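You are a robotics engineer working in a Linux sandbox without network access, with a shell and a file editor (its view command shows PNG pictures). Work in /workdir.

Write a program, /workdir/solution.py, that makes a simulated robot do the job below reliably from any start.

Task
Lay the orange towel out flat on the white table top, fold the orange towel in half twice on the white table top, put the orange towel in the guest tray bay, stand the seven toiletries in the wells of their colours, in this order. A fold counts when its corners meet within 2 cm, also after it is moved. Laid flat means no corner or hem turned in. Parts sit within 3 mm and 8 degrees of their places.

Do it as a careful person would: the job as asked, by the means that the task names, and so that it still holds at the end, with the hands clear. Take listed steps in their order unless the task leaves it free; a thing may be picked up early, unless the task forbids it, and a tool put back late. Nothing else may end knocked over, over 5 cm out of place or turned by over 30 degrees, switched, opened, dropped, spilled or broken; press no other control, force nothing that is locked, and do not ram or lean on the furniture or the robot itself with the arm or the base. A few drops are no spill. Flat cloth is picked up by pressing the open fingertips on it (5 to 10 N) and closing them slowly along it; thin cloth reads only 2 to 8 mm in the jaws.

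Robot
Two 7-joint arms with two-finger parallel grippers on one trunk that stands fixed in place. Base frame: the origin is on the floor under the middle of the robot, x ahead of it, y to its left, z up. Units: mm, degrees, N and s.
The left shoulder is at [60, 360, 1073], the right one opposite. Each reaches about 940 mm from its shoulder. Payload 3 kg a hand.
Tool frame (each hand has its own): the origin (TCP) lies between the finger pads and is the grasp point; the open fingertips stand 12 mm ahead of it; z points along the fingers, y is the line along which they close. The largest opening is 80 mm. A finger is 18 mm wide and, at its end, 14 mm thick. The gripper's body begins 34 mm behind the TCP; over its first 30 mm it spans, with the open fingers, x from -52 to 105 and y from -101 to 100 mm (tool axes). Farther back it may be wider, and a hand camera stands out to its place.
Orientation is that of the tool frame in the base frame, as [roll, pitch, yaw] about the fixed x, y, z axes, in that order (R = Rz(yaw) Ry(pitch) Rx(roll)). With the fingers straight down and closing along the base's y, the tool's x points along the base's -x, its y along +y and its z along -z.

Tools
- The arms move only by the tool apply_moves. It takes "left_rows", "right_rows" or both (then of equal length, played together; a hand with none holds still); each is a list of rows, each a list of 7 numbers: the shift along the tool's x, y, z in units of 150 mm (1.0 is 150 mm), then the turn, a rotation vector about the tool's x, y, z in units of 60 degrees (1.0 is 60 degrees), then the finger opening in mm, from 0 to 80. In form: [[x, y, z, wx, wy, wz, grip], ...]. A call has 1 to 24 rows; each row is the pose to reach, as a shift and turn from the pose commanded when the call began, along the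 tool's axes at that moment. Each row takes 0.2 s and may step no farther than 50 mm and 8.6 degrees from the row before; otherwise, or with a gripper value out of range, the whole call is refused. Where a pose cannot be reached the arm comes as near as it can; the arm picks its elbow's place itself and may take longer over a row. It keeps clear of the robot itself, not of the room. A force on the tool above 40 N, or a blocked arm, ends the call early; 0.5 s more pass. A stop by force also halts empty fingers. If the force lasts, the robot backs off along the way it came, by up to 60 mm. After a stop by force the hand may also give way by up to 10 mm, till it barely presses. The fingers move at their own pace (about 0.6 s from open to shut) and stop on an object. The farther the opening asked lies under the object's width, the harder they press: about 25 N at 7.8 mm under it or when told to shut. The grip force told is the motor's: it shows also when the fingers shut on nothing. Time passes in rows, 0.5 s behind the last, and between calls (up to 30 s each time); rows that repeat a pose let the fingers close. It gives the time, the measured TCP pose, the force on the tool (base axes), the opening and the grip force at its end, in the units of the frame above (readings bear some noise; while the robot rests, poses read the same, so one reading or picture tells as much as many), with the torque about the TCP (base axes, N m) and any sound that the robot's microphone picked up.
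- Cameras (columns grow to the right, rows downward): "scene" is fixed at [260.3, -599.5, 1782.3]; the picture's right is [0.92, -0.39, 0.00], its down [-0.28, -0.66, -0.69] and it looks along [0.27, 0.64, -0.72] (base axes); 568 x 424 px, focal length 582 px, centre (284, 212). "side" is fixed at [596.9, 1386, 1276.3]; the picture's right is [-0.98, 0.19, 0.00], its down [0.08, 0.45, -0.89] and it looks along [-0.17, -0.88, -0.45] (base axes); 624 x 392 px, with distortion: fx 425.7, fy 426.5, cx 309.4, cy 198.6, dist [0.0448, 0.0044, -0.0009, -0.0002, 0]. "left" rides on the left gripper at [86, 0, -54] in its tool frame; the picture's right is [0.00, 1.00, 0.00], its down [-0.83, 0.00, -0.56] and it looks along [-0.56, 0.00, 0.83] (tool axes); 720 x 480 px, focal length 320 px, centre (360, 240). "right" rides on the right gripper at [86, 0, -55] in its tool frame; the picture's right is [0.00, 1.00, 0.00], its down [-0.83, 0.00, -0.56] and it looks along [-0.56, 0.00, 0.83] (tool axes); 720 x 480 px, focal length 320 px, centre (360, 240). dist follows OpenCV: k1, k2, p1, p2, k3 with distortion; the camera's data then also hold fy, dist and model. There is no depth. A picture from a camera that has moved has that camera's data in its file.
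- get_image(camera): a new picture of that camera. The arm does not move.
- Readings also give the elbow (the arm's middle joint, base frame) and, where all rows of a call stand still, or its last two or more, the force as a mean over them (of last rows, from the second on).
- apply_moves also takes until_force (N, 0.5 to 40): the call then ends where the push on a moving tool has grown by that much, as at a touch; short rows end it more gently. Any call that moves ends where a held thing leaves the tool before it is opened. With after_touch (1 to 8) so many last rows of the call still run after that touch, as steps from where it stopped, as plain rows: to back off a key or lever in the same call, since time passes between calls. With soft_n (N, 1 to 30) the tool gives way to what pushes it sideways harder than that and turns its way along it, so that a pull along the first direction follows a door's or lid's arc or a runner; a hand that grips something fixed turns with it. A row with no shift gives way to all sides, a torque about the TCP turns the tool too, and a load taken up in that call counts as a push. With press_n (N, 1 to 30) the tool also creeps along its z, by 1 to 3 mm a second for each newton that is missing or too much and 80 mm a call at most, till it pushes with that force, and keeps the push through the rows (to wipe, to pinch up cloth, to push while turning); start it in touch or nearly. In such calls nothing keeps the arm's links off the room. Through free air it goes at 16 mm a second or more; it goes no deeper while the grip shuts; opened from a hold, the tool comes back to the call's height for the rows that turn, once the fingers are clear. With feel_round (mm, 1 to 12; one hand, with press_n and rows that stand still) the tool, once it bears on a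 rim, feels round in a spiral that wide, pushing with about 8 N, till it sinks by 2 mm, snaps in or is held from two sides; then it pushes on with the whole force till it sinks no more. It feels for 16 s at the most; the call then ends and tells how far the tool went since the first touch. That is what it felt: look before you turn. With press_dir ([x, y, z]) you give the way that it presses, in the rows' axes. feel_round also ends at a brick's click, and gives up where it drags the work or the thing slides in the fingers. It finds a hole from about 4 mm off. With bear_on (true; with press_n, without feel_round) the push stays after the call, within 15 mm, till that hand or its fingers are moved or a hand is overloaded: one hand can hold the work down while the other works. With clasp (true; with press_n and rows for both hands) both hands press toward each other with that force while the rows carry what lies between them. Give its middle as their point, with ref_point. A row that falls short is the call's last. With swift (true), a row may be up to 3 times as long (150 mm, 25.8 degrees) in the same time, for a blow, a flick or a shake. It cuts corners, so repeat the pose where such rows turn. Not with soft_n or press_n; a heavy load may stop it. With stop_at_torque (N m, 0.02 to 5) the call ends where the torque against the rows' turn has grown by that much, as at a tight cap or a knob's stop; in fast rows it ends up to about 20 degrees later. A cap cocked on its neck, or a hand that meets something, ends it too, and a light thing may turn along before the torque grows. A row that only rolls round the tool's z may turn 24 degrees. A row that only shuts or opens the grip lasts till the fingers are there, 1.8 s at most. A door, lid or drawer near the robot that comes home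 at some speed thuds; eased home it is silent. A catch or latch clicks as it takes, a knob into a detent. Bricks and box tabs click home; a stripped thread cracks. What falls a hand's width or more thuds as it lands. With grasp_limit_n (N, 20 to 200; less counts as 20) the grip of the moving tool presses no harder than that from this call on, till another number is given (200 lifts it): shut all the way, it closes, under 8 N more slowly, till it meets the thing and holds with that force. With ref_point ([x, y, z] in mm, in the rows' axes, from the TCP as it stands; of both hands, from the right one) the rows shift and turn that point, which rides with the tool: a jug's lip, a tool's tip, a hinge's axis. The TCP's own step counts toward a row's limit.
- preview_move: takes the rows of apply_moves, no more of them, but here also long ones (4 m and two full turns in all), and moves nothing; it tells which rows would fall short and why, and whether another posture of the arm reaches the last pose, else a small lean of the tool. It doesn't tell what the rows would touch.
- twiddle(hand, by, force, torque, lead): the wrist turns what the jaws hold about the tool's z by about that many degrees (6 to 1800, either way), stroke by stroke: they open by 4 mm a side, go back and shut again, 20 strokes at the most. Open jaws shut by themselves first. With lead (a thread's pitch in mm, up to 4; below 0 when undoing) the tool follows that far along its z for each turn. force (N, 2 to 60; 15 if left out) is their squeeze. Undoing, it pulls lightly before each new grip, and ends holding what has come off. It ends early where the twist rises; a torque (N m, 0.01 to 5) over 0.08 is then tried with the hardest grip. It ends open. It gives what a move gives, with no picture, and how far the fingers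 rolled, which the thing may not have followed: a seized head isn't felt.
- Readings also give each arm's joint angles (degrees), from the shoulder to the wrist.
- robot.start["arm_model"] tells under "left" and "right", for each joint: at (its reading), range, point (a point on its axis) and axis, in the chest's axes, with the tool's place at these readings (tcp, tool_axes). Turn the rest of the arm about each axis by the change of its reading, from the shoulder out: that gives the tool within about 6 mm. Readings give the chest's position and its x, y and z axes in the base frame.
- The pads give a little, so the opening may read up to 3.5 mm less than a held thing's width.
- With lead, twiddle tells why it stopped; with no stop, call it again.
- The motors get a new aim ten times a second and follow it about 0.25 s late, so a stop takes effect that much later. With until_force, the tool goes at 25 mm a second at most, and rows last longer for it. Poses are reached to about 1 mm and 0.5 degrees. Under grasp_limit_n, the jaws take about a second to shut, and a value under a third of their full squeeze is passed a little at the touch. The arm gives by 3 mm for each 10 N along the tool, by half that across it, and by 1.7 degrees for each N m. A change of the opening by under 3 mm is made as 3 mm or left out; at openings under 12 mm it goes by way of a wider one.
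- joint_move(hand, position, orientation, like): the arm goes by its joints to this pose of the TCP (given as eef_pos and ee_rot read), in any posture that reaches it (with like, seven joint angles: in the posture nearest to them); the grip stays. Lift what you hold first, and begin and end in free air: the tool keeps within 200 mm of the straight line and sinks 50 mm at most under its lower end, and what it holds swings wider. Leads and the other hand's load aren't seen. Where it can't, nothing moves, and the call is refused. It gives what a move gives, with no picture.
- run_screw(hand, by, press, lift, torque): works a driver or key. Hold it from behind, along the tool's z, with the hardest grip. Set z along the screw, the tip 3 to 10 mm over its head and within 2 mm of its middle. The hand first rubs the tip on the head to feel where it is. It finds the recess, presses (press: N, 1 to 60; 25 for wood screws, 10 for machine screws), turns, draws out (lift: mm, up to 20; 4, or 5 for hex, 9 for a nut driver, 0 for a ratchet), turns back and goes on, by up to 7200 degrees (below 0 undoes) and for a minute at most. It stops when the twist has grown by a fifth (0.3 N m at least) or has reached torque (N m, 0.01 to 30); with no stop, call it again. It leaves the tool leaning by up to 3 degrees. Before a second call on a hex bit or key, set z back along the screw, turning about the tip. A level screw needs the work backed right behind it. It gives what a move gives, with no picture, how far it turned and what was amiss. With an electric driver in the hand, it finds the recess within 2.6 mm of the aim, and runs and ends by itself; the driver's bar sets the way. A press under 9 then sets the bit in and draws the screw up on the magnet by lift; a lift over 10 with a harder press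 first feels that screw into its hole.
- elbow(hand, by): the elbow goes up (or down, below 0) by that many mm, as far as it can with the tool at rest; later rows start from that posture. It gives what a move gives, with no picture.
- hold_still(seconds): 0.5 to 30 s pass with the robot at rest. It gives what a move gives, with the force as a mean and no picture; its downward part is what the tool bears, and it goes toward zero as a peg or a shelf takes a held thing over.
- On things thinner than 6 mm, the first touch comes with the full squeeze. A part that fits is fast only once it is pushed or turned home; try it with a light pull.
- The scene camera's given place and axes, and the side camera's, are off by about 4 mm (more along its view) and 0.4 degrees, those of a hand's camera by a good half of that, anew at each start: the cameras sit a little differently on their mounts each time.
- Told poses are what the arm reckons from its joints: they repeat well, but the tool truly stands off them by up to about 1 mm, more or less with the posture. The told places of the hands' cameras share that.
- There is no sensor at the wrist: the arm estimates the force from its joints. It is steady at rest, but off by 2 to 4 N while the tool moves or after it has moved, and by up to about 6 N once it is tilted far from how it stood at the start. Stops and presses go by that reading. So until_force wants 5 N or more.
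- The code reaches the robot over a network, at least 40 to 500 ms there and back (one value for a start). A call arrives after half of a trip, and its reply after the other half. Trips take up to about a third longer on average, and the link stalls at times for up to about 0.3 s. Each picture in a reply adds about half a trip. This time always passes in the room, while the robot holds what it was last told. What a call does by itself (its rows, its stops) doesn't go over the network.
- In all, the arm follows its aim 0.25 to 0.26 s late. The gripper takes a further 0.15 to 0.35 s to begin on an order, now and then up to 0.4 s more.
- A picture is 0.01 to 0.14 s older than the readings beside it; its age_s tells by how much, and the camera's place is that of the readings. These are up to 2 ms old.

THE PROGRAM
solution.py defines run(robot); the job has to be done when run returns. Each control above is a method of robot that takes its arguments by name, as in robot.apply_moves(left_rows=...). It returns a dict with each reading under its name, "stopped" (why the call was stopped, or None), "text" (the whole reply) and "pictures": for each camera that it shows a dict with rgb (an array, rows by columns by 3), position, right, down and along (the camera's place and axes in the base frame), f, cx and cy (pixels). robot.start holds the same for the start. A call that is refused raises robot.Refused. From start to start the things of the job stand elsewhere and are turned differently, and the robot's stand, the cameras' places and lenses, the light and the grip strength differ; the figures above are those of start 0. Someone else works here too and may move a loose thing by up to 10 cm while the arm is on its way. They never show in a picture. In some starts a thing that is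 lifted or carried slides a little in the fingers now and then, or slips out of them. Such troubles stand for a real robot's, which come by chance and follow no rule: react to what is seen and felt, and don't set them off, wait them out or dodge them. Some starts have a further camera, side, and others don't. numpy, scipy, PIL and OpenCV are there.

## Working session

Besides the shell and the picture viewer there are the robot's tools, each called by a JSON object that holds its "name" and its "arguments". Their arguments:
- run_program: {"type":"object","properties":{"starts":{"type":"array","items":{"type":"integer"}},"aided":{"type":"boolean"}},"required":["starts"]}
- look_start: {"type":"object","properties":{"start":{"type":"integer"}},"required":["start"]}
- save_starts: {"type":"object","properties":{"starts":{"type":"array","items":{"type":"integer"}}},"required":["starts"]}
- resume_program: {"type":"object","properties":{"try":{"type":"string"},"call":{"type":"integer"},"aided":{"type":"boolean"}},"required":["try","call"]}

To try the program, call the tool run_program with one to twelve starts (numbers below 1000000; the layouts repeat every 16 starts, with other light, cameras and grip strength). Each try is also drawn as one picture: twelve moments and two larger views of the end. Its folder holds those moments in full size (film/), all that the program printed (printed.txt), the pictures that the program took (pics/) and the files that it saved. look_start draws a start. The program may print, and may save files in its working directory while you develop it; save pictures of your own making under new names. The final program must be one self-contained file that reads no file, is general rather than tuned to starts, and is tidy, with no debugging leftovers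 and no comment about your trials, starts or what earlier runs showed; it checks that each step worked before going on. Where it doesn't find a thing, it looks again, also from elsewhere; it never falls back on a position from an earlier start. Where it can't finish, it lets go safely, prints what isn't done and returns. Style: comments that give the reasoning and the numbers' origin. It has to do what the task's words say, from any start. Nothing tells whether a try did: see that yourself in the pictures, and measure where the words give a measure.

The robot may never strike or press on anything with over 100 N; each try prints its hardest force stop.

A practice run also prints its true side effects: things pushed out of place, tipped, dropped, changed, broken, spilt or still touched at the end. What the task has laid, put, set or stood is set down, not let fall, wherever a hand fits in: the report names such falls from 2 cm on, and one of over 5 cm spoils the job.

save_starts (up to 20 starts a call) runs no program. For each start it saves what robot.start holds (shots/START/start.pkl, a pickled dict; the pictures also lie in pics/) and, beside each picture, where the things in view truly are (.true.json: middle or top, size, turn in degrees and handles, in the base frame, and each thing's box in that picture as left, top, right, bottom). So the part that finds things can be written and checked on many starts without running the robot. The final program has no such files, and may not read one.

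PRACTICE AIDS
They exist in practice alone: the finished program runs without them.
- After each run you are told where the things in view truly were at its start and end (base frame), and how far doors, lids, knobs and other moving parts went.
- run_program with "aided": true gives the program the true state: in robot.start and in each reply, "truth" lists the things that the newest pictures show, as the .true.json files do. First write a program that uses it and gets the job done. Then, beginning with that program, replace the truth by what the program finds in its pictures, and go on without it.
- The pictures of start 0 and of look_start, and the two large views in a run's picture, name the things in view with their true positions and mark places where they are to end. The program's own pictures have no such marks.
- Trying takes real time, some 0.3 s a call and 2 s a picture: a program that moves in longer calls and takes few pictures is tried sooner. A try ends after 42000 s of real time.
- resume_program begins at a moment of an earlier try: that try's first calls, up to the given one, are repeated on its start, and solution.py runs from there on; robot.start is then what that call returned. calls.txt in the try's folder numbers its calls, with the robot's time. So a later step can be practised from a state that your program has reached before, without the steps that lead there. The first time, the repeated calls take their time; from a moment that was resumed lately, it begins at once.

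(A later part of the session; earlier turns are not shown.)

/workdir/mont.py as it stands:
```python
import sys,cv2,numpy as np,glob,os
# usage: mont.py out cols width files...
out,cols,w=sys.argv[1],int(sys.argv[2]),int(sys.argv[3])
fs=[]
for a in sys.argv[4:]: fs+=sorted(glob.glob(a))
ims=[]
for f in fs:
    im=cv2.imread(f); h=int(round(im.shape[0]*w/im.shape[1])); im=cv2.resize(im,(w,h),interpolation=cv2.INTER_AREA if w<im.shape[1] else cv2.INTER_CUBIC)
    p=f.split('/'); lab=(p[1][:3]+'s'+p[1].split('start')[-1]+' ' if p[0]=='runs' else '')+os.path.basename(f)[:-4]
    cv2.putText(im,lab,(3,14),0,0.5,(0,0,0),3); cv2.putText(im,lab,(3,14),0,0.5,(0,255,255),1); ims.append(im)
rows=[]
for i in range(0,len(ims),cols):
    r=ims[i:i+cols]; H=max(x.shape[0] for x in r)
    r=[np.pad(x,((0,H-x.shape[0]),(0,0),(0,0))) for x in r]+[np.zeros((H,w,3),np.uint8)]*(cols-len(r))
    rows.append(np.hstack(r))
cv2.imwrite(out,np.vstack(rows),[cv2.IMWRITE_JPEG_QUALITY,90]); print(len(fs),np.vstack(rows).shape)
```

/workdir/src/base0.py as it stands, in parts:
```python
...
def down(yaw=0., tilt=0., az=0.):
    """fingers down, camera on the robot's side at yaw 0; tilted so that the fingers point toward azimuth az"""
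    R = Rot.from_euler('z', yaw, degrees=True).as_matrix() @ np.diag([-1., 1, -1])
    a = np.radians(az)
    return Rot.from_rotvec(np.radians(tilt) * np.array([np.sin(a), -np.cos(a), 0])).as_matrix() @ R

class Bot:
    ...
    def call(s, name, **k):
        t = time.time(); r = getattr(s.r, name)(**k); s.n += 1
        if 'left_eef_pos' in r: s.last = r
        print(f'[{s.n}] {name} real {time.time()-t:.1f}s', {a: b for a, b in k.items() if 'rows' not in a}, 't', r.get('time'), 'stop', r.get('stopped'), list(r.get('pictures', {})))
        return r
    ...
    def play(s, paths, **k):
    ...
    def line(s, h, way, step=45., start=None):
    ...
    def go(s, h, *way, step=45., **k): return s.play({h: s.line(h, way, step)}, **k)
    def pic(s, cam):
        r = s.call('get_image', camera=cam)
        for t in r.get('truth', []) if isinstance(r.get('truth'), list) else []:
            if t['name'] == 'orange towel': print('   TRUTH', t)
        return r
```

View /workdir/v/m.jpg

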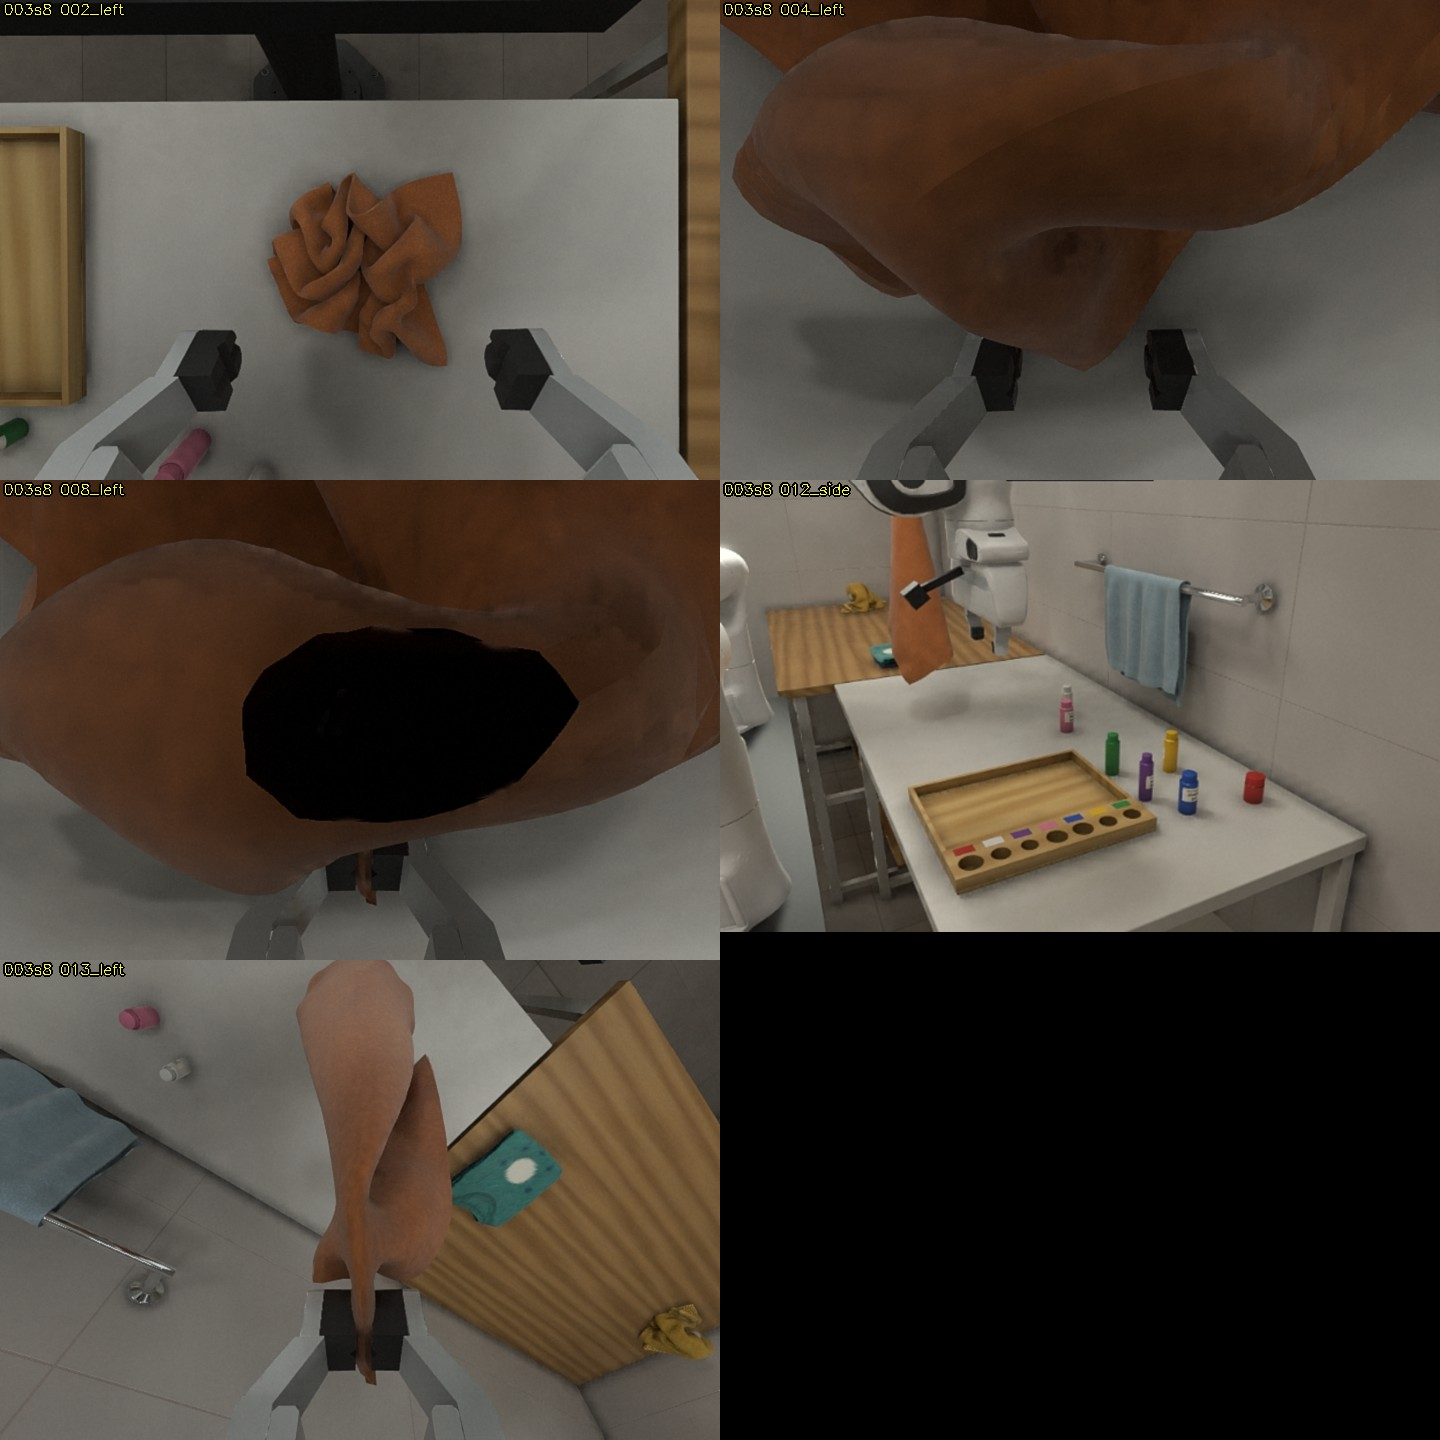

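```bash
cd /workdir; cat >> src/base0.py <<'E'

SH = {'left': np.array([60., 360, 1073]), 'right': np.array([60., -360, 1073])}
def reach_pose(h, p, yaw, lim=700.):
    d = np.array(p, float) - SH[h]; az = np.degrees(np.arctan2(d[1], d[0]))
    for tilt in range(0, 61, 2):
        R = down(yaw, tilt, az); w = d - 207 * R[:, 2]
        u = w - (w @ R[:, 2]) * R[:, 2]
        if np.linalg.norm(w - 88 * u / np.linalg.norm(u)) < lim: break
    return R
def truth(r, name='orange towel'):
    for t in r['truth']:
        if t['name'] == name: return t
def look(b, h, x, y, H=400., yaw=0.):
    R = down(yaw, 34, yaw + 180); p = np.array([x, y, 740 + H]) - R @ [86, 0, -54]
    b.go(h, ([*b.p[h][:2], max(b.p[h][2], 850)],), (p, R))
    return b.pic(h)
def pinch(b, h, q, yaw, w=40., z=755.5, n=7):
    R = reach_pose(h, [q[0], q[1], z], yaw)
    b.go(h, ([q[0], q[1], z + 70], R, w), ([q[0], q[1], z + 2], R, w))
    gs = [w, w] + list(np.linspace(w, 0, 6)[1:]) + [0, 0]
    return b.play({h: [(b.p[h], b.R[h], g) for g in gs]}, press_n=n)
def both(b, wl, wr, step=40., **k):
    P = {'left': [], 'right': []}; st = {h: None for h in P}
    for l, r in zip(wl, wr):
        n = max(len(b.line(h, [w], step, st[h])) for h, w in (('left', l), ('right', r)))
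        for h, w in (('left', l), ('right', r)):
            s0 = st[h] or (b.p[h], b.R[h], b.g[h]); e = b.line(h, [w], step, s0)[-1]
            rv = Rot.from_matrix(s0[1].T @ e[1]).as_rotvec()
            P[h] += [(s0[0] + (e[0] - s0[0]) * i / n, s0[1] @ Rot.from_rotvec(rv * i / n).as_matrix(), s0[2] + (e[2] - s0[2]) * i / n) for i in range(1, n + 1)]
            st[h] = e
    return b.play(P, **k)
def ang(v): return np.degrees(np.arctan2(v[1], v[0]))
def unit(v): return np.array(v, float) / np.linalg.norm(v)
E
cat src/base0.py > solution.py; cat >> solution.py <<'E'

def run(robot):
    b = Bot(robot)
    tw = truth(robot.start); tx, ty, _ = truth(robot.start, 'white table top')['top']
    c = np.array(tw['centre']); k = np.array(tw['own_corners'][2])
    u = unit((c - k)[:2]); q = k[:2] + 25 * u
    yaw = (ang(u) + 209) % 360 - 209       # camera on the side away from the heap
    if yaw > 90: yaw -= 180
    print('yaw', yaw)
    pinch(b, 'left', q, yaw)
    X = tx - 170
    b.go('left', ([*q, 900],), ([X, ty + 150, 1300], down(-90)))
    b.go('left', ([X, ty - 20, 1300],))
    b.call('hold_still', seconds=1.5)
    b.pic('side')
    b.go('left', ([X, ty + 40, 1220],), ([X, ty + 500, 790],), ([X, ty + 530, 775],))
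    r = look(b, 'right', X, ty + 130)
    b.pic('scene')
    k = np.array(truth(r)['own_corners'][0]); u = unit(b.p['left'][:2] - k[:2]); q = k[:2] + 25 * u
    pinch(b, 'right', q, ang(u))
    d = np.linalg.norm((b.p['left'] - b.p['right'])[:2]); print('dist', d)
    D = 490
    yl, yr = ty + 520, ty + 520 - D
    both(b, [([X, yl, 1050], down(-90))], [([X, yr, 1050], down(90))])
    b.pic('side'); b.pic('scene')
    both(b, [([tx + 0, yl, 1030],), ([tx - 30, yl, 980],), ([tx - 260, yl, 775],), ([tx - 280, yl, 762],)],
            [([tx + 0, yr, 1030],), ([tx - 30, yr, 980],), ([tx - 260, yr, 775],), ([tx - 280, yr, 762],)])
    both(b, [(None, None, 40), (None, None, 40), (None, None, 40), ([tx - 280, yl, 860],)], [(None, None, 40), (None, None, 40), (None, None, 40), ([tx - 280, yr, 860],)])
    b.go('right', ([400, -250, 1000], down(0)))
    look(b, 'left', tx - 130, ty + 270)
    b.pic('scene')
E
```

```text
(no output)
```

{"name": "run_program", "arguments": {"starts": [8,1,5], "aided": true}}

```text
start 8: the program ran to its end; ended at 58 s after 21 calls; force stops 0; side effects: none; picture: runs/004_start8/film.png
truly, at the start (base frame, mm): orange towel middle [489.0, 142.0, 761.0], its own corners [[402.0, 111.0, 743.0], [507.0, 34.0, 743.0], [617.0, 247.0, 743.0], [377.0, 255.0, 744.0]], 28% lying open; white table top top [615.0, -60.0, 740.0], turned -90.0 degrees; guest tray bay top [490.0, -318.0, 746.0], turned -90.0 degrees; green shampoo miniature middle [695.0, -290.0, 782.0], turned 138.0 degrees; yellow conditioner miniature middle [801.0, -334.0, 782.0], turned -166.0 degrees; blue shower gel miniature middle [737.0, -470.0, 777.0], turned 0.0 degrees; pink body lotion miniature middle [712.0, -64.0, 777.0], turned 33.0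 degrees; purple bath foam miniature middle [696.0, -402.0, 785.0], turned 43.0 degrees; white hand wash miniature middle [754.0, 17.0, 779.0], turned -45.0 degrees; red face cream pot middle [862.0, -495.0, 765.0], turned 133.0 degrees; bamboo guest tray middle [490.0, -350.0, 753.0], turned -90.0 degrees; hand towel middle [882.0, -106.0, 965.0], its own corners [[887.0, -246.0, 828.0], [894.0, 35.0, 835.0], [874.0, 27.0, 853.0], [874.0, -244.0, 859.0]], 8% lying open
truly, at the end (base frame, mm): orange towel middle [488.0, 337.0, 753.0], its own corners [[401.0, 130.0, 749.0], [599.0, 181.0, 743.0], [303.0, 471.0, 753.0], [566.0, 440.0, 757.0]], 38% lying open; white table top top [615.0, -60.0, 740.0], turned -90.0 degrees; guest tray bay top [490.0, -318.0, 746.0], turned -90.0 degrees; green shampoo miniature middle [695.0, -290.0, 782.0], turned 138.0 degrees; yellow conditioner miniature middle [801.0, -334.0, 782.0], turned -166.0 degrees; blue shower gel miniature middle [737.0, -470.0, 777.0], turned 0.0 degrees; pink body lotion miniature middle [712.0, -64.0, 777.0], turned 33.0 degrees; purple bath foam miniature middle [696.0, -402.0, 785.0], turned 43.0 degrees; white hand wash miniature middle [754.0, 17.0, 779.0], turned -45.0 degrees; red face cream pot middle [862.0, -495.0, 765.0], turned 133.0 degrees; bamboo guest tray middle [490.0, -350.0, 753.0], turned -90.0 degrees
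de'} t None stop None ['side']
   TRUTH {'name': 'orange towel', 'centre': [451.0, 240.0, 771.0], 'corners': [[376.0, 351.0, 761.0], [449.0, -33.0, 750.0], [582.0, 107.0, 743.0], [443.0, 486.0, 905.0]], 'top_z': 907.0, 'own_corners': [[449.0, -33.0, 750.0], [582.0, 107.0, 743.0], [443.0, 486.0, 905.0], [477.0, 320.0, 743.0]], 'lies_open': 0.41}
[15] get_image real 1.1s {'camera': 'scene'} t None stop None ['scene']
   TRUTH {'name': 'orange towel', 'centre': [451.0, 240.0, 771.0], 'corners': [[376.0, 351.0, 761.0], [449.0, -33.0, 750.0], [582.0, 107.0, 743.0], [443.0, 486.0, 905.0]], 'top_z': 906.0, 'own_corners': [[449.0, -33.0, 750.0], [582.0, 107.0, 743.0], [443.0, 486.0, 905.0], [477.0, 320.0, 743.0]], 'lies_open': 0.41}
[16] apply_moves real 20.0s {} t 48.1 stop None []
     left [334.5, 460.0, 762.6] [-179.9, -0.1, 89.8] F [-0.8, 1.4, -0.8] gap 4.6 30.4 [-18.6, 14.1, -3.3, 171.0, -7.6, -5.1, -104.6]
     right [334.3, -30.1, 762.5] [180.0, 0.0, -89.2] F [0.4, -0.5, 1.0] gap 0.0 13.4 [25.4, 24.3, 18.0, 146.2, -35.0, 12.9, -14.7]
[17] apply_moves real 15.9s {} t 51.7 stop None []
     left [334.4, 460.5, 860.3] [-179.8, -0.2, 89.7] F [1.1, 0.5, 0.6] gap 40.7 0.0 [12.0, -18.7, -42.7, 173.8, -33.3, 23.8, -88.4]
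     right [335.0, -30.2, 860.2] [179.9, 0.0, -89.2] F [1.6, 2.2, 0.5] gap 39.9 0.1 [10.0, 5.7, 38.7, 150.9, -8.2, 25.0, -34.7]
[18] apply_moves real 2.3s {} t 54.5 stop None []
     right [399.4, -250.3, 1000.4] [179.8, -0.1, 180.0] F [0.0, 2.2, 0.2] gap 39.9 0.0 [-8.6, -31.8, 27.3, 157.9, 18.1, 52.4, 3.9]
[19] apply_moves real 2.4s {} t 57.9 stop None []
     left [525.6, 210.0, 1047.2] [-179.9, -33.8, -179.9] F [0.0, 1.5, -1.5] gap 40.7 0.0 [26.3, 12.1, -13.0, 104.8, 10.0, 96.6, 11.1]
[20] get_image real 0.6s {'camera': 'left'} t None stop None ['left']
   TRUTH {'name': 'orange towel', 'centre': [488.0, 337.0, 753.0], 'corners': [[303.0, 471.0, 753.0], [401.0, 130.0, 749.0], [599.0, 181.0, 743.0], [565.0, 469.0, 757.0]], 'top_z': 782.0, 'own_corners': [[401.0, 130.0, 749.0], [599.0, 181.0, 743.0], [303.0, 471.0, 753.0], [566.0, 440.0, 757.0]], 'lies_open': 0.38}
[21] get_image real 0.4s {'camera': 'scene'} t None stop None ['scene']
   TRUTH {'name': 'orange towel', 'centre': [488.0, 337.0, 753.0], 'corners': [[303.0, 471.0, 753.0], [401.0, 130.0, 749.0], [599.0, 181.0, 743.0], [565.0, 469.0, 757.0]], 'top_z': 782.0, 'own_corners': [[401.0, 130.0, 749.0], [599.0, 181.0, 743.0], [303.0, 471.0, 753.0], [566.0, 440.0, 757.0]], 'lies_open': 0.38}

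start 1: the program ran to its end; ended at 52 s after 21 calls; force stops 0; side effects: none; picture: runs/004_start1/film.png
truly, at the start (base frame, mm): orange towel middle [577.0, 56.0, 762.0], its own corners [[526.0, 19.0, 743.0], [616.0, -50.0, 744.0], [628.0, 205.0, 744.0], [507.0, 12.0, 760.0]], 25% lying open; white table top top [665.0, -60.0, 740.0], turned -90.0 degrees; guest tray bay top [540.0, -318.0, 746.0], turned -90.0 degrees; green shampoo miniature middle [824.0, -285.0, 782.0], turned -127.0 degrees; yellow conditioner miniature middle [835.0, -74.0, 782.0], turned 84.0 degrees; blue shower gel miniature middle [728.0, -164.0, 777.0], turned 76.0 degrees; pink body lotion miniature middle [848.0, -455.0, 777.0], turned 170.0 degrees; purple bath foam miniature middle [841.0, -349.0, 785.0], turned -29.0 degrees; white hand wash miniature middle [888.0, -296.0, 779.0], turned -32.0 degrees; red face cream pot middle [749.0, -223.0, 765.0], turned 104.0 degrees; hand towel middle [932.0, -105.0, 965.0], its own corners [[937.0, -246.0, 828.0], [944.0, 35.0, 835.0], [924.0, 27.0, 853.0], [924.0, -244.0, 859.0]], 8% lying open
truly, at the end (base frame, mm): orange towel middle [470.0, 217.0, 748.0], its own corners [[374.0, -57.0, 751.0], [629.0, 88.0, 743.0], [392.0, 489.0, 748.0], [606.0, 347.0, 743.0]], 58% lying open; white table top top [665.0, -60.0, 740.0], turned -90.0 degrees; guest tray bay top [540.0, -318.0, 746.0], turned -90.0 degrees; green shampoo miniature middle [824.0, -285.0, 782.0], turned -127.0 degrees; yellow conditioner miniature middle [835.0, -74.0, 782.0], turned 84.0 degrees; blue shower gel miniature middle [728.0, -164.0, 777.0], turned 76.0 degrees; pink body lotion miniature middle [848.0, -455.0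, 777.0], turned 170.0 degrees; purple bath foam miniature middle [841.0, -349.0, 785.0], turned -29.0 degrees; white hand wash miniature middle [888.0, -296.0, 779.0], turned -32.0 degrees; red face cream pot middle [749.0, -223.0, 765.0], turned 104.0 degrees; bamboo guest tray middle [540.0, -350.0, 753.0], turned -90.0 degrees
e stop None ['side']
   TRUTH {'name': 'orange towel', 'centre': [494.0, 216.0, 939.0], 'corners': [[494.0, -57.0, 1041.0], [494.0, -57.0, 1041.0], [489.0, 485.0, 1041.0], [489.0, 485.0, 1041.0]], 'top_z': 1045.0, 'own_corners': [[494.0, -57.0, 1041.0], [475.0, 87.0, 788.0], [489.0, 485.0, 1041.0], [490.0, 346.0, 806.0]], 'lies_open': 0.24}
[15] get_image real 2.7s {'camera': 'scene'} t None stop None ['scene']
   TRUTH {'name': 'orange towel', 'centre': [494.0, 215.0, 939.0], 'corners': [[494.0, -57.0, 1041.0], [494.0, -57.0, 1041.0], [489.0, 485.0, 1041.0], [489.0, 485.0, 1041.0]], 'top_z': 1045.0, 'own_corners': [[494.0, -57.0, 1041.0], [479.0, 87.0, 788.0], [489.0, 485.0, 1041.0], [485.0, 346.0, 806.0]], 'lies_open': 0.24}
[16] apply_moves real 26.7s {} t 41.5 stop None []
     left [382.6, 459.8, 759.5] [180.0, 0.0, 90.2] F [0.0, -0.3, 2.8] gap 4.3 37.7 [-19.6, 17.0, -0.2, 163.4, -10.3, -0.5, -99.3]
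     right [383.9, -30.7, 758.9] [179.7, -0.1, -90.0] F [1.8, 0.1, 1.4] gap 4.3 37.7 [-11.1, 40.6, 47.2, 136.0, -65.8, 31.6, 0.6]
[17] apply_moves real 11.5s {} t 44.2 stop None []
     left [383.3, 460.3, 856.6] [180.0, 0.0, 90.3] F [-0.1, -2.4, 0.0] gap 40.2 0.1 [-27.9, -7.4, 11.9, 167.4, 4.6, 19.9, -110.2]
     right [384.8, -30.4, 857.3] [179.7, -0.1, -89.9] F [1.3, 1.1, 1.2] gap 40.5 0.0 [-28.3, 28.8, 68.7, 141.3, -47.1, 37.6, -11.7]
[18] apply_moves real 2.5s {} t 47.2 stop None []
     right [400.5, -249.9, 998.0] [-180.0, -0.2, -180.0] F [2.1, 0.6, 0.0] gap 40.5 0.1 [-112.1, 42.1, 129.3, 156.1, -36.8, 59.7, 46.6]
[19] apply_moves real 2.6s {} t 50.7 stop None []
     left [575.4, 211.6, 1044.7] [180.0, -34.1, -179.8] F [-2.8, -0.1, 1.7] gap 40.2 0.2 [-12.8, 23.6, 30.9, 92.3, -1.1, 99.8, 19.7]
[20] get_image real 0.9s {'camera': 'left'} t None stop None ['left']
   TRUTH {'name': 'orange towel', 'centre': [470.0, 217.0, 748.0], 'corners': [[392.0, 489.0, 748.0], [374.0, -57.0, 751.0], [629.0, 88.0, 743.0], [606.0, 347.0, 743.0]], 'top_z': 776.0, 'own_corners': [[374.0, -57.0, 751.0], [629.0, 88.0, 743.0], [392.0, 489.0, 748.0], [606.0, 347.0, 743.0]], 'lies_open': 0.58}
[21] get_image real 0.9s {'camera': 'scene'} t None stop None ['scene']
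   TRUTH {'name': 'orange towel', 'centre': [470.0, 217.0, 748.0], 'corners': [[392.0, 489.0, 748.0], [374.0, -57.0, 751.0], [629.0, 88.0, 743.0], [606.0, 347.0, 743.0]], 'top_z': 776.0, 'own_corners': [[374.0, -57.0, 751.0], [629.0, 88.0, 743.0], [392.0, 489.0, 748.0], [606.0, 347.0, 743.0]], 'lies_open': 0.58}

start 5: the program ran to its end; ended at 49 s after 21 calls; force stops 0; side effects: none; picture: runs/004_start5/film.png
truly, at the start (base frame, mm): orange towel middle [497.0, 103.0, 764.0], its own corners [[428.0, 78.0, 743.0], [514.0, -4.0, 743.0], [567.0, 233.0, 743.0], [391.0, 96.0, 743.0]], 24% lying open; white table top top [565.0, 40.0, 740.0], turned -90.0 degrees; guest tray bay top [440.0, -218.0, 746.0], turned -90.0 degrees; green shampoo miniature middle [753.0, -338.0, 782.0], turned -30.0 degrees; yellow conditioner miniature middle [803.0, -104.0, 782.0], turned -153.0 degrees; blue shower gel miniature middle [732.0, 40.0, 777.0], turned 66.0 degrees; pink body lotion miniature middle [702.0, -223.0, 777.0], turned -153.0 degrees; purple bath foam miniature middle [773.0, -182.0, 785.0], turned -51.0 degrees; white hand wash miniature middle [596.0, -59.0, 779.0], turned -47.0 degrees; red face cream pot middle [818.0, -257.0, 765.0], turned 159.0 degrees; bamboo guest tray middle [440.0, -250.0, 753.0], turned -90.0 degrees; hand towel middle [832.0, -6.0, 965.0], its own corners [[837.0, -146.0, 828.0], [844.0, 135.0, 835.0], [824.0, 127.0, 853.0], [824.0, -144.0, 859.0]], 8% lying open
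truly, at the end (base frame, mm): orange towel middle [360.0, 316.0, 746.0], its own corners [[282.0, 40.0, 743.0], [533.0, 189.0, 743.0], [283.0, 592.0, 743.0], [484.0, 451.0, 743.0]], 61% lying open; white table top top [565.0, 40.0, 740.0], turned -90.0 degrees; guest tray bay top [440.0, -218.0, 746.0], turned -90.0 degrees; green shampoo miniature middle [753.0, -338.0, 782.0], turned -30.0 degrees; yellow conditioner miniature middle [803.0, -104.0, 782.0], turned -153.0 degrees; blue shower gel miniature middle [732.0, 40.0, 777.0], turned 66.0 degrees; pink body lotion miniature middle [702.0, -223.0, 777.0], turned -153.0 degrees; purple bath foam miniature middle [773.0, -182.0, 785.0], turned -51.0 degrees; white hand wash miniature middle [596.0, -59.0, 779.0], turned -47.0 degrees; red face cream pot middle [818.0, -257.0, 765.0], turned 159.0 degrees; bamboo guest tray middle [440.0, -250.0, 753.0], turned -90.0 degrees
} t None stop None ['side']
   TRUTH {'name': 'orange towel', 'centre': [393.0, 316.0, 946.0], 'corners': [[389.0, 585.0, 1043.0], [389.0, 43.0, 1035.0], [389.0, 43.0, 1035.0], [397.0, 578.0, 1038.0]], 'top_z': 1057.0, 'own_corners': [[389.0, 43.0, 1035.0], [385.0, 194.0, 790.0], [389.0, 585.0, 1043.0], [393.0, 454.0, 823.0]], 'lies_open': 0.21}
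[15] get_image real 1.1s {'camera': 'scene'} t None stop None ['scene']
   TRUTH {'name': 'orange towel', 'centre': [392.0, 316.0, 946.0], 'corners': [[389.0, 584.0, 1043.0], [389.0, 43.0, 1035.0], [389.0, 43.0, 1035.0], [397.0, 578.0, 1037.0]], 'top_z': 1057.0, 'own_corners': [[389.0, 43.0, 1035.0], [387.0, 192.0, 789.0], [389.0, 584.0, 1043.0], [392.0, 454.0, 823.0]], 'lies_open': 0.21}
[16] apply_moves real 21.7s {} t 40.1 stop None []
     left [284.1, 561.3, 764.1] [-179.7, -0.3, 89.8] F [2.2, -2.5, 1.1] gap 4.3 35.0 [-39.7, 14.0, -1.0, 169.8, 3.2, -3.8, -134.0]
     right [283.5, 68.7, 759.0] [180.0, -0.2, -90.0] F [0.3, 0.5, 0.5] gap 4.0 35.9 [38.4, 29.5, 19.1, 136.3, -31.6, 18.2, -4.5]
[17] apply_moves real 10.0s {} t 42.3 stop None []
     left [285.1, 560.4, 861.1] [-179.6, -0.3, 89.8] F [1.5, -0.1, -0.5] gap 40.3 0.1 [-33.6, -14.4, -10.5, 173.7, -8.8, 20.7, -125.7]
     right [284.1, 68.6, 856.4] [180.0, -0.2, -89.9] F [0.8, 0.7, -0.5] gap 40.0 0.0 [27.9, 14.1, 32.7, 140.2, -16.1, 28.9, -16.1]
[18] apply_moves real 2.9s {} t 45.2 stop None []
     right [400.5, -249.0, 998.7] [-179.5, -0.1, -179.7] F [0.3, 0.2, -0.6] gap 40.0 0.0 [2.2, -29.2, 16.7, 158.0, 9.9, 50.8, 10.2]
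[19] apply_moves real 2.8s {} t 48.7 stop None []
     left [477.9, 309.7, 1046.0] [179.6, -34.5, -179.8] F [1.1, -0.7, 1.8] gap 40.3 0.2 [-29.1, 1.9, 34.9, 118.4, 2.1, 94.4, 5.7]
[20] get_image real 1.0s {'camera': 'left'} t None stop None ['left']
   TRUTH {'name': 'orange towel', 'centre': [360.0, 316.0, 746.0], 'corners': [[283.0, 592.0, 743.0], [282.0, 40.0, 743.0], [533.0, 189.0, 743.0], [484.0, 451.0, 743.0]], 'top_z': 760.0, 'own_corners': [[282.0, 40.0, 743.0], [533.0, 189.0, 743.0], [283.0, 592.0, 743.0], [484.0, 451.0, 743.0]], 'lies_open': 0.61}
[21] get_image real 0.5s {'camera': 'scene'} t None stop None ['scene']
   TRUTH {'name': 'orange towel', 'centre': [360.0, 316.0, 746.0], 'corners': [[283.0, 592.0, 743.0], [282.0, 40.0, 743.0], [533.0, 189.0, 743.0], [484.0, 451.0, 743.0]], 'top_z': 760.0, 'own_corners': [[282.0, 40.0, 743.0], [533.0, 189.0, 743.0], [283.0, 592.0, 743.0], [484.0, 451.0, 743.0]], 'lies_open': 0.61}
```

```bash
cd /workdir; ls -l --time-style=full-iso runs/004_start*/solution.py runs/004_start*/film.png; ls runs/004_start8/pics/*.png; for s in 8 1 5; do echo == $s; grep -v TRUTH runs/004_start$s/printed.txt | cut -c1-170 | head -24; grep TRUTH runs/004_start$s/printed.txt | sed 's/.*own_corners//' | head -3; done; python3 mont.py v/m.jpg 3 600 runs/004_start8/pics/0[0-9][1-9]_[lr]*.png runs/004_start8/pics/0[1-9]0_[lr]*.png runs/004_start1/pics/0[0-9][1-9]_[lr]*.png runs/004_start1/pics/0[1-9]0_[lr]*.png runs/004_start5/pics/0[0-9][1-9]_[lr]*.png runs/004_start5/pics/0[1-9]0_[lr]*.png
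```

```text
-rw-r--r-- 1 agent agent 1211282 1970-01-01 00:00:00.000000000 +0000 runs/004_start1/film.png
-rw-r--r-- 1 agent agent    6553 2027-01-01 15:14:09.634607504 +0000 runs/004_start1/solution.py
-rw-r--r-- 1 agent agent 1249927 1970-01-01 00:00:00.000000000 +0000 runs/004_start5/film.png
-rw-r--r-- 1 agent agent    6553 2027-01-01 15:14:10.241120688 +0000 runs/004_start5/solution.py
-rw-r--r-- 1 agent agent 1287702 1970-01-01 00:00:00.000000000 +0000 runs/004_start8/film.png
-rw-r--r-- 1 agent agent    6553 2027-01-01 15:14:09.457070617 +0000 runs/004_start8/solution.py
runs/004_start8/pics/000_left.png
runs/004_start8/pics/000_right.png
runs/004_start8/pics/000_scene.png
runs/004_start8/pics/000_side.png
runs/004_start8/pics/008_side.png
runs/004_start8/pics/012_right.png
runs/004_start8/pics/013_scene.png
runs/004_start8/pics/018_side.png
runs/004_start8/pics/019_scene.png
runs/004_start8/pics/026_left.png
runs/004_start8/pics/027_scene.png
== 8
yaw -140.6375428844599
[1] apply_moves real 6.1s {} t 4.9 stop None []
     left [597.6, 230.9, 757.5] [179.9, -0.2, 39.1] F [-0.6, 2.1, 0.1] gap 39.1 0.1 [2.8, 34.3, 9.3, 124.0, -14.1, 22.4, -117.4]
[2] apply_moves real 29.4s {'press_n': 7} t 12.5 stop None []
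     left [598.9, 230.9, 755.1] [179.7, -0.1, 39.5] F [0.1, 1.1, 6.9] gap 7.2 3.8 [2.6, 34.9, 9.3, 123.6, -14.0, 22.1, -117.2]
[3] apply_moves real 14.4s {} t 16.2 stop None []
     left [444.9, 88.7, 1295.8] [-179.6, -0.1, 89.6] F [1.7, 2.6, -1.5] gap 4.6 31.5 [4.1, -15.4, 25.7, 100.3, 6.7, 94.0, -61.0]
[4] apply_moves real 5.1s {} t 17.7 stop None []
     left [445.6, -81.8, 1295.8] [-179.8, -0.2, 89.7] F [0.7, 2.5, -3.0] gap 4.6 30.6 [15.1, 10.5, 39.2, 74.3, -6.6, 97.7, -37.2]
[5] hold_still real 6.3s {'seconds': 1.5} t 19.8 stop None []
[6] get_image real 0.7s {'camera': 'side'} t None stop None ['side']
[7] apply_moves real 14.5s {} t 24.1 stop None []
     left [444.6, 470.5, 772.2] [-179.9, -0.1, 89.7] F [-1.1, 0.7, -2.1] gap 4.6 31.3 [-19.4, 18.2, 2.1, 153.7, -5.4, 8.3, -102.3]
[8] apply_moves real 9.2s {} t 27.1 stop None []
     right [485.2, 70.3, 1047.0] [-179.6, -34.1, 180.0] F [1.8, 1.2, 0.0] gap 80.2 0.0 [19.8, 30.7, 24.2, 81.3, 10.5, 95.9, 42.4]
[9] get_image real 0.7s {'camera': 'right'} t None stop None ['right']
[10] get_image real 0.7s {'camera': 'scene'} t None stop None ['scene']
[11] apply_moves real 10.6s {} t 30.7 stop None []
     right [457.3, -42.2, 759.1] [-180.0, 0.2, -88.3] F [0.4, 0.2, 3.7] gap 40.3 0.1 [14.6, 31.9, 19.8, 131.7, -30.3, 20.5, -31.4]
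[12] apply_moves real 56.9s {'press_n': 7} t 42.5 stop None []
     right [458.2, -42.3, 758.4] [-179.7, 0.0, -88.4] F [-1.2, 1.4, 7.0] gap 8.0 4.6 [15.2, 31.9, 19.2, 131.7, -30.8, 20.2, -30.8]
dist 512.4700283919051
[13] apply_moves real 7.4s {} t 43.9 stop stopped in row 4 (right hand): the held thing left the tool; the commanded pose is now the measured one []
     left [445.0, 464.5, 905.4] [-179.7, -0.1, 89.8] F [0.3, 1.4, -1.1] gap 4.6 30.4 [-20.8, -7.6, 5.8, 156.0, 1.1, 31.7, -106.2]
': [[426.0, -162.0, 764.0], [484.0, -203.0, 870.0], [443.0, -59.0, 1295.0], [493.0, -123.0, 1042.0]], 'lies_open': 0.09}
': [[458.0, -67.0, 748.0], [585.0, 73.0, 743.0], [443.0, 493.0, 772.0], [456.0, 308.0, 742.0]], 'lies_open': 0.45}
': [[458.0, -67.0, 748.0], [585.0, 73.0, 743.0], [442.0, 492.0, 772.0], [456.0, 308.0, 742.0]], 'lies_open': 0.45}
== 1
yaw -108.89514599090072
[1] apply_moves real 5.5s {} t 4.1 stop None []
     left [620.5, 181.1, 757.1] [-179.9, 0.3, 71.1] F [-1.5, -1.7, 2.0] gap 40.0 1.0 [3.6, 38.6, 13.0, 116.0, -17.2, 27.3, -79.7]
[2] apply_moves real 16.3s {'press_n': 7} t 8.1 stop None []
     left [621.1, 180.4, 755.6] [179.9, -0.2, 70.9] F [-0.1, -0.8, 7.2] gap 4.3 37.9 [4.2, 38.9, 12.5, 115.8, -17.8, 27.0, -79.2]
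[3] apply_moves real 13.7s {} t 11.8 stop None []
     left [495.6, 92.0, 1297.6] [-179.9, 0.0, 89.9] F [-0.7, -2.9, -0.1] gap 4.3 37.2 [3.6, -7.3, 25.6, 92.5, 3.1, 94.1, -60.9]
[4] apply_moves real 5.9s {} t 13.4 stop None []
     left [496.0, -78.2, 1298.3] [180.0, -0.1, 90.2] F [-2.0, 0.6, 0.3] gap 4.3 37.2 [19.5, 19.2, 35.3, 62.4, -11.2, 101.6, -38.8]
[5] hold_still real 8.0s {'seconds': 1.5} t 15.8 stop None []
[6] get_image real 1.6s {'camera': 'side'} t None stop None ['side']
[7] apply_moves real 16.3s {} t 20.7 stop None []
     left [492.8, 470.9, 771.9] [180.0, 0.0, 90.2] F [-1.5, -2.6, 1.2] gap 4.3 37.3 [-18.4, 22.0, 3.0, 145.4, -5.0, 12.7, -100.6]
[8] apply_moves real 14.4s {} t 25.3 stop None []
     right [535.6, 70.6, 1046.0] [-179.5, -33.8, 179.7] F [2.4, 1.2, -0.8] gap 79.9 0.0 [7.5, 46.8, 46.7, 65.8, -7.0, 102.3, 50.5]
[9] get_image real 1.5s {'camera': 'right'} t None stop None ['right']
[10] get_image real 1.7s {'camera': 'scene'} t None stop None ['scene']
[11] apply_moves real 12.0s {} t 30.1 stop None []
     right [534.5, -46.7, 756.4] [-180.0, -0.1, -85.4] F [0.4, 1.0, -0.1] gap 40.0 0.1 [-14.3, 50.8, 46.1, 116.1, -59.4, 40.6, -23.6]
[12] apply_moves real 12.2s {'press_n': 7} t 34.0 stop None []
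     right [535.6, -46.3, 755.2] [-179.7, 0.2, -85.6] F [1.7, 1.3, 6.3] gap 4.3 38.0 [-14.2, 50.9, 45.7, 116.0, -59.5, 39.9, -23.4]
dist 517.8938597820985
[13] apply_moves real 10.3s {} t 36.4 stop None []
     left [493.0, 461.4, 1046.2] [-179.8, 0.0, 90.2] F [-0.7, -1.5, -0.7] gap 4.3 37.5 [-21.2, -16.1, 7.8, 139.9, 2.6, 56.3, -105.0]
': [[498.0, -174.0, 754.0], [454.0, 7.0, 850.0], [492.0, -54.0, 1293.0], [481.0, -160.0, 1052.0]], 'lies_open': 0.1}
': [[537.0, -71.0, 749.0], [453.0, 154.0, 743.0], [488.0, 495.0, 766.0], [400.0, 301.0, 744.0]], 'lies_open': 0.53}
': [[537.0, -71.0, 749.0], [453.0, 154.0, 743.0], [488.0, 494.0, 766.0], [400.0, 301.0, 744.0]], 'lies_open': 0.53}
== 5
yaw -118.30075576600639
[1] apply_moves real 5.7s {} t 4.0 stop None []
     left [554.7, 210.9, 757.8] [-179.9, -0.1, 61.7] F [1.0, 0.0, 2.4] gap 40.0 0.0 [4.8, 31.0, 9.8, 131.0, -15.9, 19.1, -90.0]
[2] apply_moves real 14.4s {'press_n': 7} t 6.8 stop None []
     left [556.1, 210.4, 755.4] [179.4, 0.1, 61.7] F [0.3, -1.4, 7.8] gap 4.3 34.6 [4.6, 31.4, 9.8, 131.0, -16.0, 18.0, -90.1]
[3] apply_moves real 14.2s {} t 10.2 stop None []
     left [397.4, 186.8, 1298.4] [-179.6, -0.3, 89.7] F [-0.5, -0.3, 0.1] gap 4.3 34.5 [0.9, -31.2, 17.9, 113.7, 9.0, 96.7, -72.9]
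[4] apply_moves real 7.6s {} t 12.4 stop None []
     left [398.0, 18.2, 1297.8] [-179.6, -0.3, 89.8] F [0.4, -0.2, 0.5] gap 4.3 34.8 [2.8, -15.0, 35.5, 98.0, 8.6, 94.8, -52.2]
[5] hold_still real 6.4s {'seconds': 1.5} t 14.5 stop None []
[6] get_image real 0.9s {'camera': 'side'} t None stop None ['side']
[7] apply_moves real 17.6s {} t 18.9 stop None []
     left [394.1, 571.5, 775.5] [-179.6, -0.4, 90.0] F [0.8, -1.4, 2.4] gap 4.3 34.6 [-27.9, 17.0, -3.3, 154.8, 3.1, 8.4, -124.2]
[8] apply_moves real 13.7s {} t 22.2 stop None []
     right [436.3, 169.3, 1046.8] [-179.6, -34.1, 179.7] F [-0.7, 1.4, -1.4] gap 79.9 0.1 [31.6, 37.4, 22.3, 71.1, 12.9, 95.6, 51.2]
[9] get_image real 0.8s {'camera': 'right'} t None stop None ['right']
[10] get_image real 1.0s {'camera': 'scene'} t None stop None ['scene']
[11] apply_moves real 12.6s {} t 25.7 stop None []
     right [358.1, 71.1, 757.6] [179.9, -0.1, -94.2] F [0.3, 0.5, 0.6] gap 40.3 0.2 [32.6, 33.4, 19.1, 128.7, -28.6, 22.0, -10.2]
[12] apply_moves real 29.5s {'press_n': 7} t 33.7 stop None []
     right [359.8, 71.4, 755.9] [-180.0, 0.4, -94.4] F [3.2, -0.3, 7.2] gap 4.0 36.1 [32.8, 33.7, 18.8, 128.5, -28.8, 21.3, -10.0]
dist 499.8409747109575
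[13] apply_moves real 11.1s {} t 36.0 stop None []
     left [396.1, 559.1, 1051.6] [-179.6, -0.3, 89.8] F [1.5, -1.3, 0.5] gap 4.3 34.7 [-27.6, -26.3, -2.8, 148.3, -2.0, 58.1, -119.2]
': [[372.0, -11.0, 763.0], [418.0, 111.0, 858.0], [390.0, 43.0, 1289.0], [400.0, -74.0, 1068.0]], 'lies_open': 0.09}
': [[357.0, 46.0, 752.0], [400.0, 261.0, 743.0], [387.0, 597.0, 768.0], [339.0, 428.0, 743.0]], 'lies_open': 0.51}
': [[357.0, 46.0, 752.0], [400.0, 261.0, 743.0], [387.0, 597.0, 768.0], [339.0, 428.0, 743.0]], 'lies_open': 0.51}
6 (800, 1800, 3)
```

View /workdir/v/m.jpg

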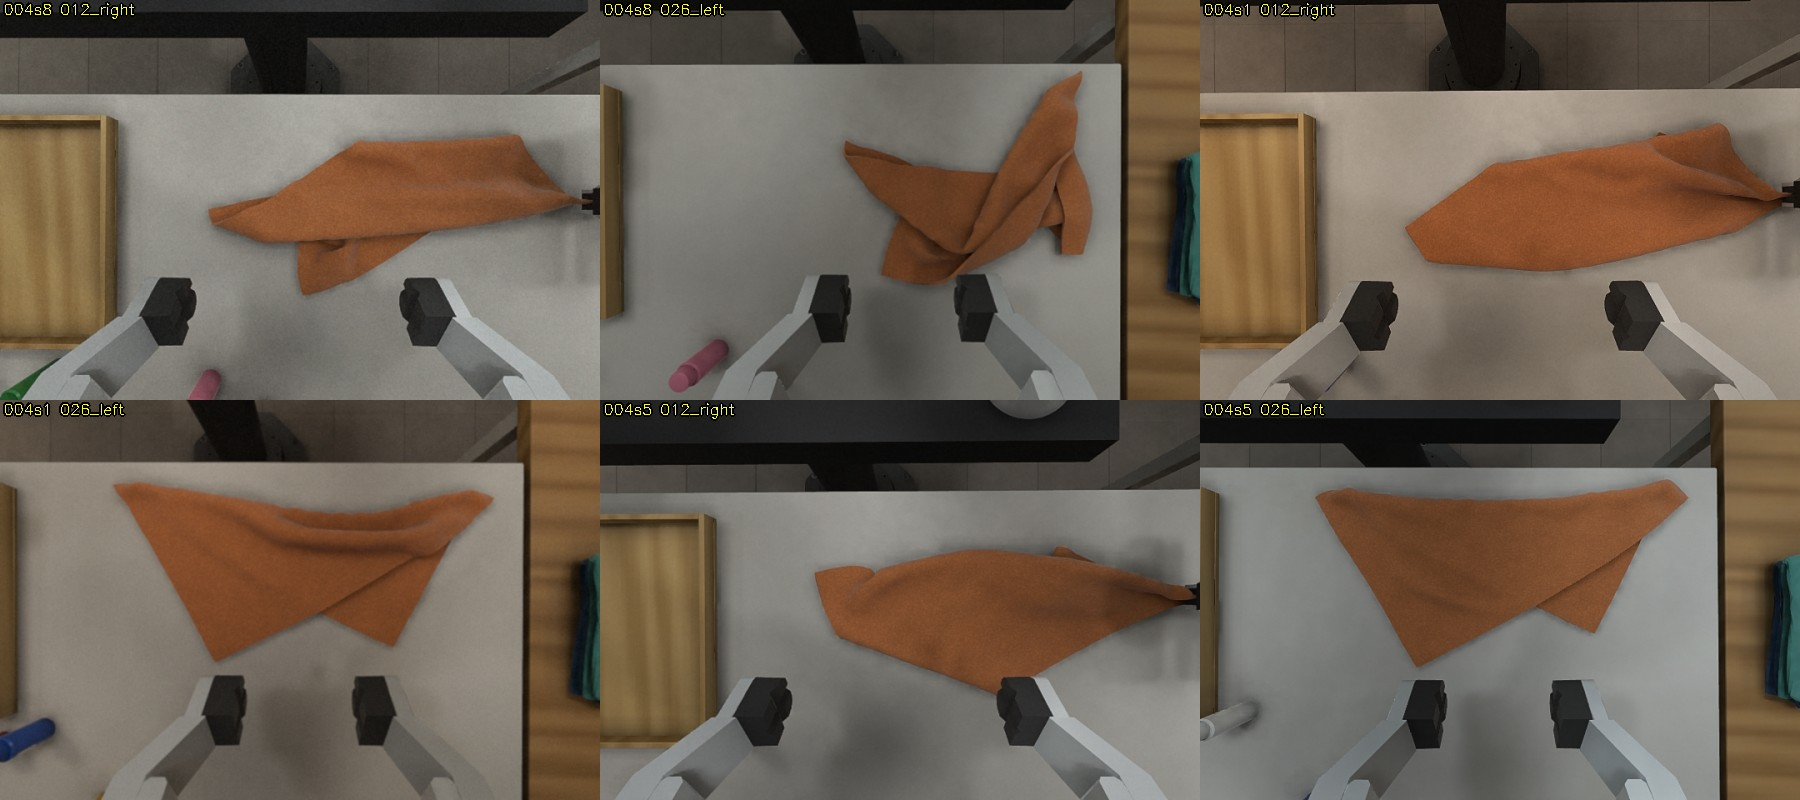

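```bash
cd /workdir; cat > dev.py <<'E'
import json,cv2,numpy as np,pickle,glob,os
def load(f):
    d=json.load(open(f[:-4]+'.json')); d={k:(np.array(v) if isinstance(v,list) else v) for k,v in d.items()}
    d['rgb']=cv2.imread(f)[:,:,::-1].copy(); return d
def things(s):
    T={}
    for f in glob.glob(f'shots/{s}/pics/*.true.json'):
        for t in json.load(open(f))['things']: T[t['name']]=t
    return T
def proj(p,X):
    d=np.asarray(X,float)-p['position']; z=d@p['along']
    return np.stack([p['cx']+p['f']*(d@p['right'])/z,p['cy']+p['f']*(d@p['down'])/z],-1)
def ortho(p,x0,x1,y0,y1,z=743,s=1.):
    X,Y=np.meshgrid(np.arange(x0,x1,s),np.arange(y0,y1,s),indexing='ij')
    uv=proj(p,np.stack([X,Y,np.full(X.shape,z)],-1)).astype(np.float32)-.5
    return cv2.remap(p['rgb'],uv[...,0],uv[...,1],cv2.INTER_CUBIC)
E
python3 - <<'E'
from dev import *
np.set_printoptions(precision=2,suppress=True,linewidth=200)
for s in range(16):
    T=things(s); tx,ty,_=T['white table top']['top']
    out=[]
    for cam in ['scene','left','right']:
        p=load(f'shots/{s}/pics/000_{cam}.png'); im=p['rgb'].astype(float)
        def col(X,r=3):
            u,v=proj(p,X).astype(int)
            if not(r<=u<im.shape[1]-r and r<=v<im.shape[0]-r): return None
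            return np.median(im[v-r:v+r+1,u-r:u+r+1].reshape(-1,3),0)
        # white = brightest low-sat median
        hsv=cv2.cvtColor(p['rgb'],cv2.COLOR_RGB2HSV); m=(hsv[...,1]<50)&(hsv[...,2]>np.percentile(hsv[...,2],50))
        w=np.median(im[m],0)
        o=cam[:2]+' W'+str(w.astype(int))
        for n,X in [('tw',np.array(T['orange towel']['centre'])+[20,20,10]),('tray',T['guest tray bay']['top']),('red',np.array(T['red face cream pot']['centre'])+[0,0,24])]:
            c=col(X,1 if n=='red' else 5)
            if c is not None:
                c=c/w*w.mean(); h=cv2.cvtColor(np.float32([[c/255]]),cv2.COLOR_RGB2HSV)[0,0]; o+=f' {n}({h[0]:.0f},{h[1]:.2f},{h[2]:.2f})'
        out.append(o)
    print(s,' | '.join(out))
E
```

```text
0 sc W[151 154 164] tw(20,0.59,0.35) tray(36,0.44,0.57) red(1,0.70,0.58) | le W[177 177 184] tw(21,0.62,0.40) | ri W[141 140 144]
1 sc W[146 135 121] tw(21,0.60,0.29) tray(35,0.40,0.50) red(1,0.57,0.52) | le W[142 133 120] tw(22,0.64,0.31) red(2,0.74,0.47) | ri W[151 138 124] tray(36,0.49,0.50) red(1,0.72,0.50)
2 sc W[150 140 131] tw(21,0.58,0.34) tray(38,0.44,0.59) red(1,0.65,0.50) | le W[153 146 134] red(1,0.71,0.52) | ri W[160 146 136] red(1,0.71,0.57)
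3 sc W[134 131 122] tw(21,0.53,0.32) tray(37,0.49,0.48) red(2,0.71,0.48) | le W[156 155 148] tw(23,0.61,0.45) red(2,0.73,0.50) | ri W[153 145 129] tray(36,0.47,0.55) red(2,0.73,0.51)
4 sc W[201 183 172] tw(23,0.61,0.44) tray(38,0.43,0.69) red(2,0.63,0.66) | le W[173 168 161] tw(23,0.59,0.47) red(2,0.72,0.58) | ri W[176 167 158] tray(38,0.46,0.66) red(1,0.73,0.61)
5 sc W[125 125 120] tw(24,0.62,0.37) tray(38,0.45,0.50) red(2,0.72,0.29) | le W[132 134 131] | ri W[114 112 107] red(2,0.75,0.40)
6 sc W[135 126 117] tw(21,0.62,0.31) tray(38,0.37,0.56) red(1,0.62,0.51) | le W[146 144 140] tw(20,0.55,0.39) tray(37,0.49,0.57) red(2,0.72,0.53) | ri W[143 141 136] tray(37,0.49,0.54) red(2,0.73,0.49)
7 sc W[166 159 151] tw(22,0.58,0.42) tray(38,0.40,0.64) red(1,0.28,0.63) | le W[172 154 142] tw(22,0.62,0.51) tray(36,0.50,0.55) red(2,0.74,0.57) | ri W[158 143 132] tray(38,0.48,0.56) red(221,0.02,0.49)
8 sc W[144 132 122] tw(24,0.62,0.27) tray(40,0.37,0.58) red(2,0.70,0.50) | le W[124 123 116] tw(22,0.62,0.33) | ri W[138 136 129] tray(37,0.48,0.54) red(1,0.73,0.48)
9 sc W[166 155 149] tw(22,0.59,0.40) tray(37,0.36,0.67) red(1,0.37,0.49) | le W[162 159 156] tw(20,0.57,0.47) red(1,0.73,0.59) | ri W[154 143 141] tray(39,0.48,0.67) red(2,0.71,0.63)
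10 sc W[133 133 136] tw(19,0.59,0.25) tray(37,0.40,0.55) red(1,0.63,0.40) | le W[146 147 147] tw(20,0.56,0.28) red(1,0.72,0.45) | ri W[117 123 126] tw(18,0.56,0.20) tray(36,0.47,0.45) red(1,0.71,0.38)
11 sc W[136 131 132] tw(19,0.61,0.26) tray(38,0.40,0.55) red(0,0.67,0.44) | le W[145 141 142] tw(22,0.61,0.40) red(0,0.70,0.41) | ri W[144 146 149] tray(36,0.47,0.53) red(1,0.70,0.43)
12 sc W[164 157 158] tw(24,0.57,0.32) tray(35,0.44,0.60) red(1,0.73,0.58) | le W[156 154 154] tw(22,0.59,0.46) red(1,0.72,0.56) | ri W[123 114 118] tray(38,0.48,0.52) red(1,0.70,0.53)
13 sc W[151 139 128] tw(23,0.63,0.29) tray(37,0.39,0.57) red(3,0.68,0.42) | le W[167 153 141] tw(22,0.66,0.34) red(2,0.75,0.44) | ri W[157 147 138] tray(36,0.48,0.52) red(3,0.73,0.40)
14 sc W[134 129 117] tw(25,0.68,0.24) tray(248,0.02,0.47) red(1,0.64,0.40) | le W[119 115 103] tw(21,0.65,0.27) | ri W[149 140 126] red(2,0.71,0.50)
15 sc W[158 150 145] tw(21,0.65,0.28) tray(38,0.45,0.65) red(1,0.66,0.44) | le W[146 139 133] tw(22,0.61,0.27) red(1,0.72,0.40) | ri W[141 139 136] red(2,0.72,0.44)
```

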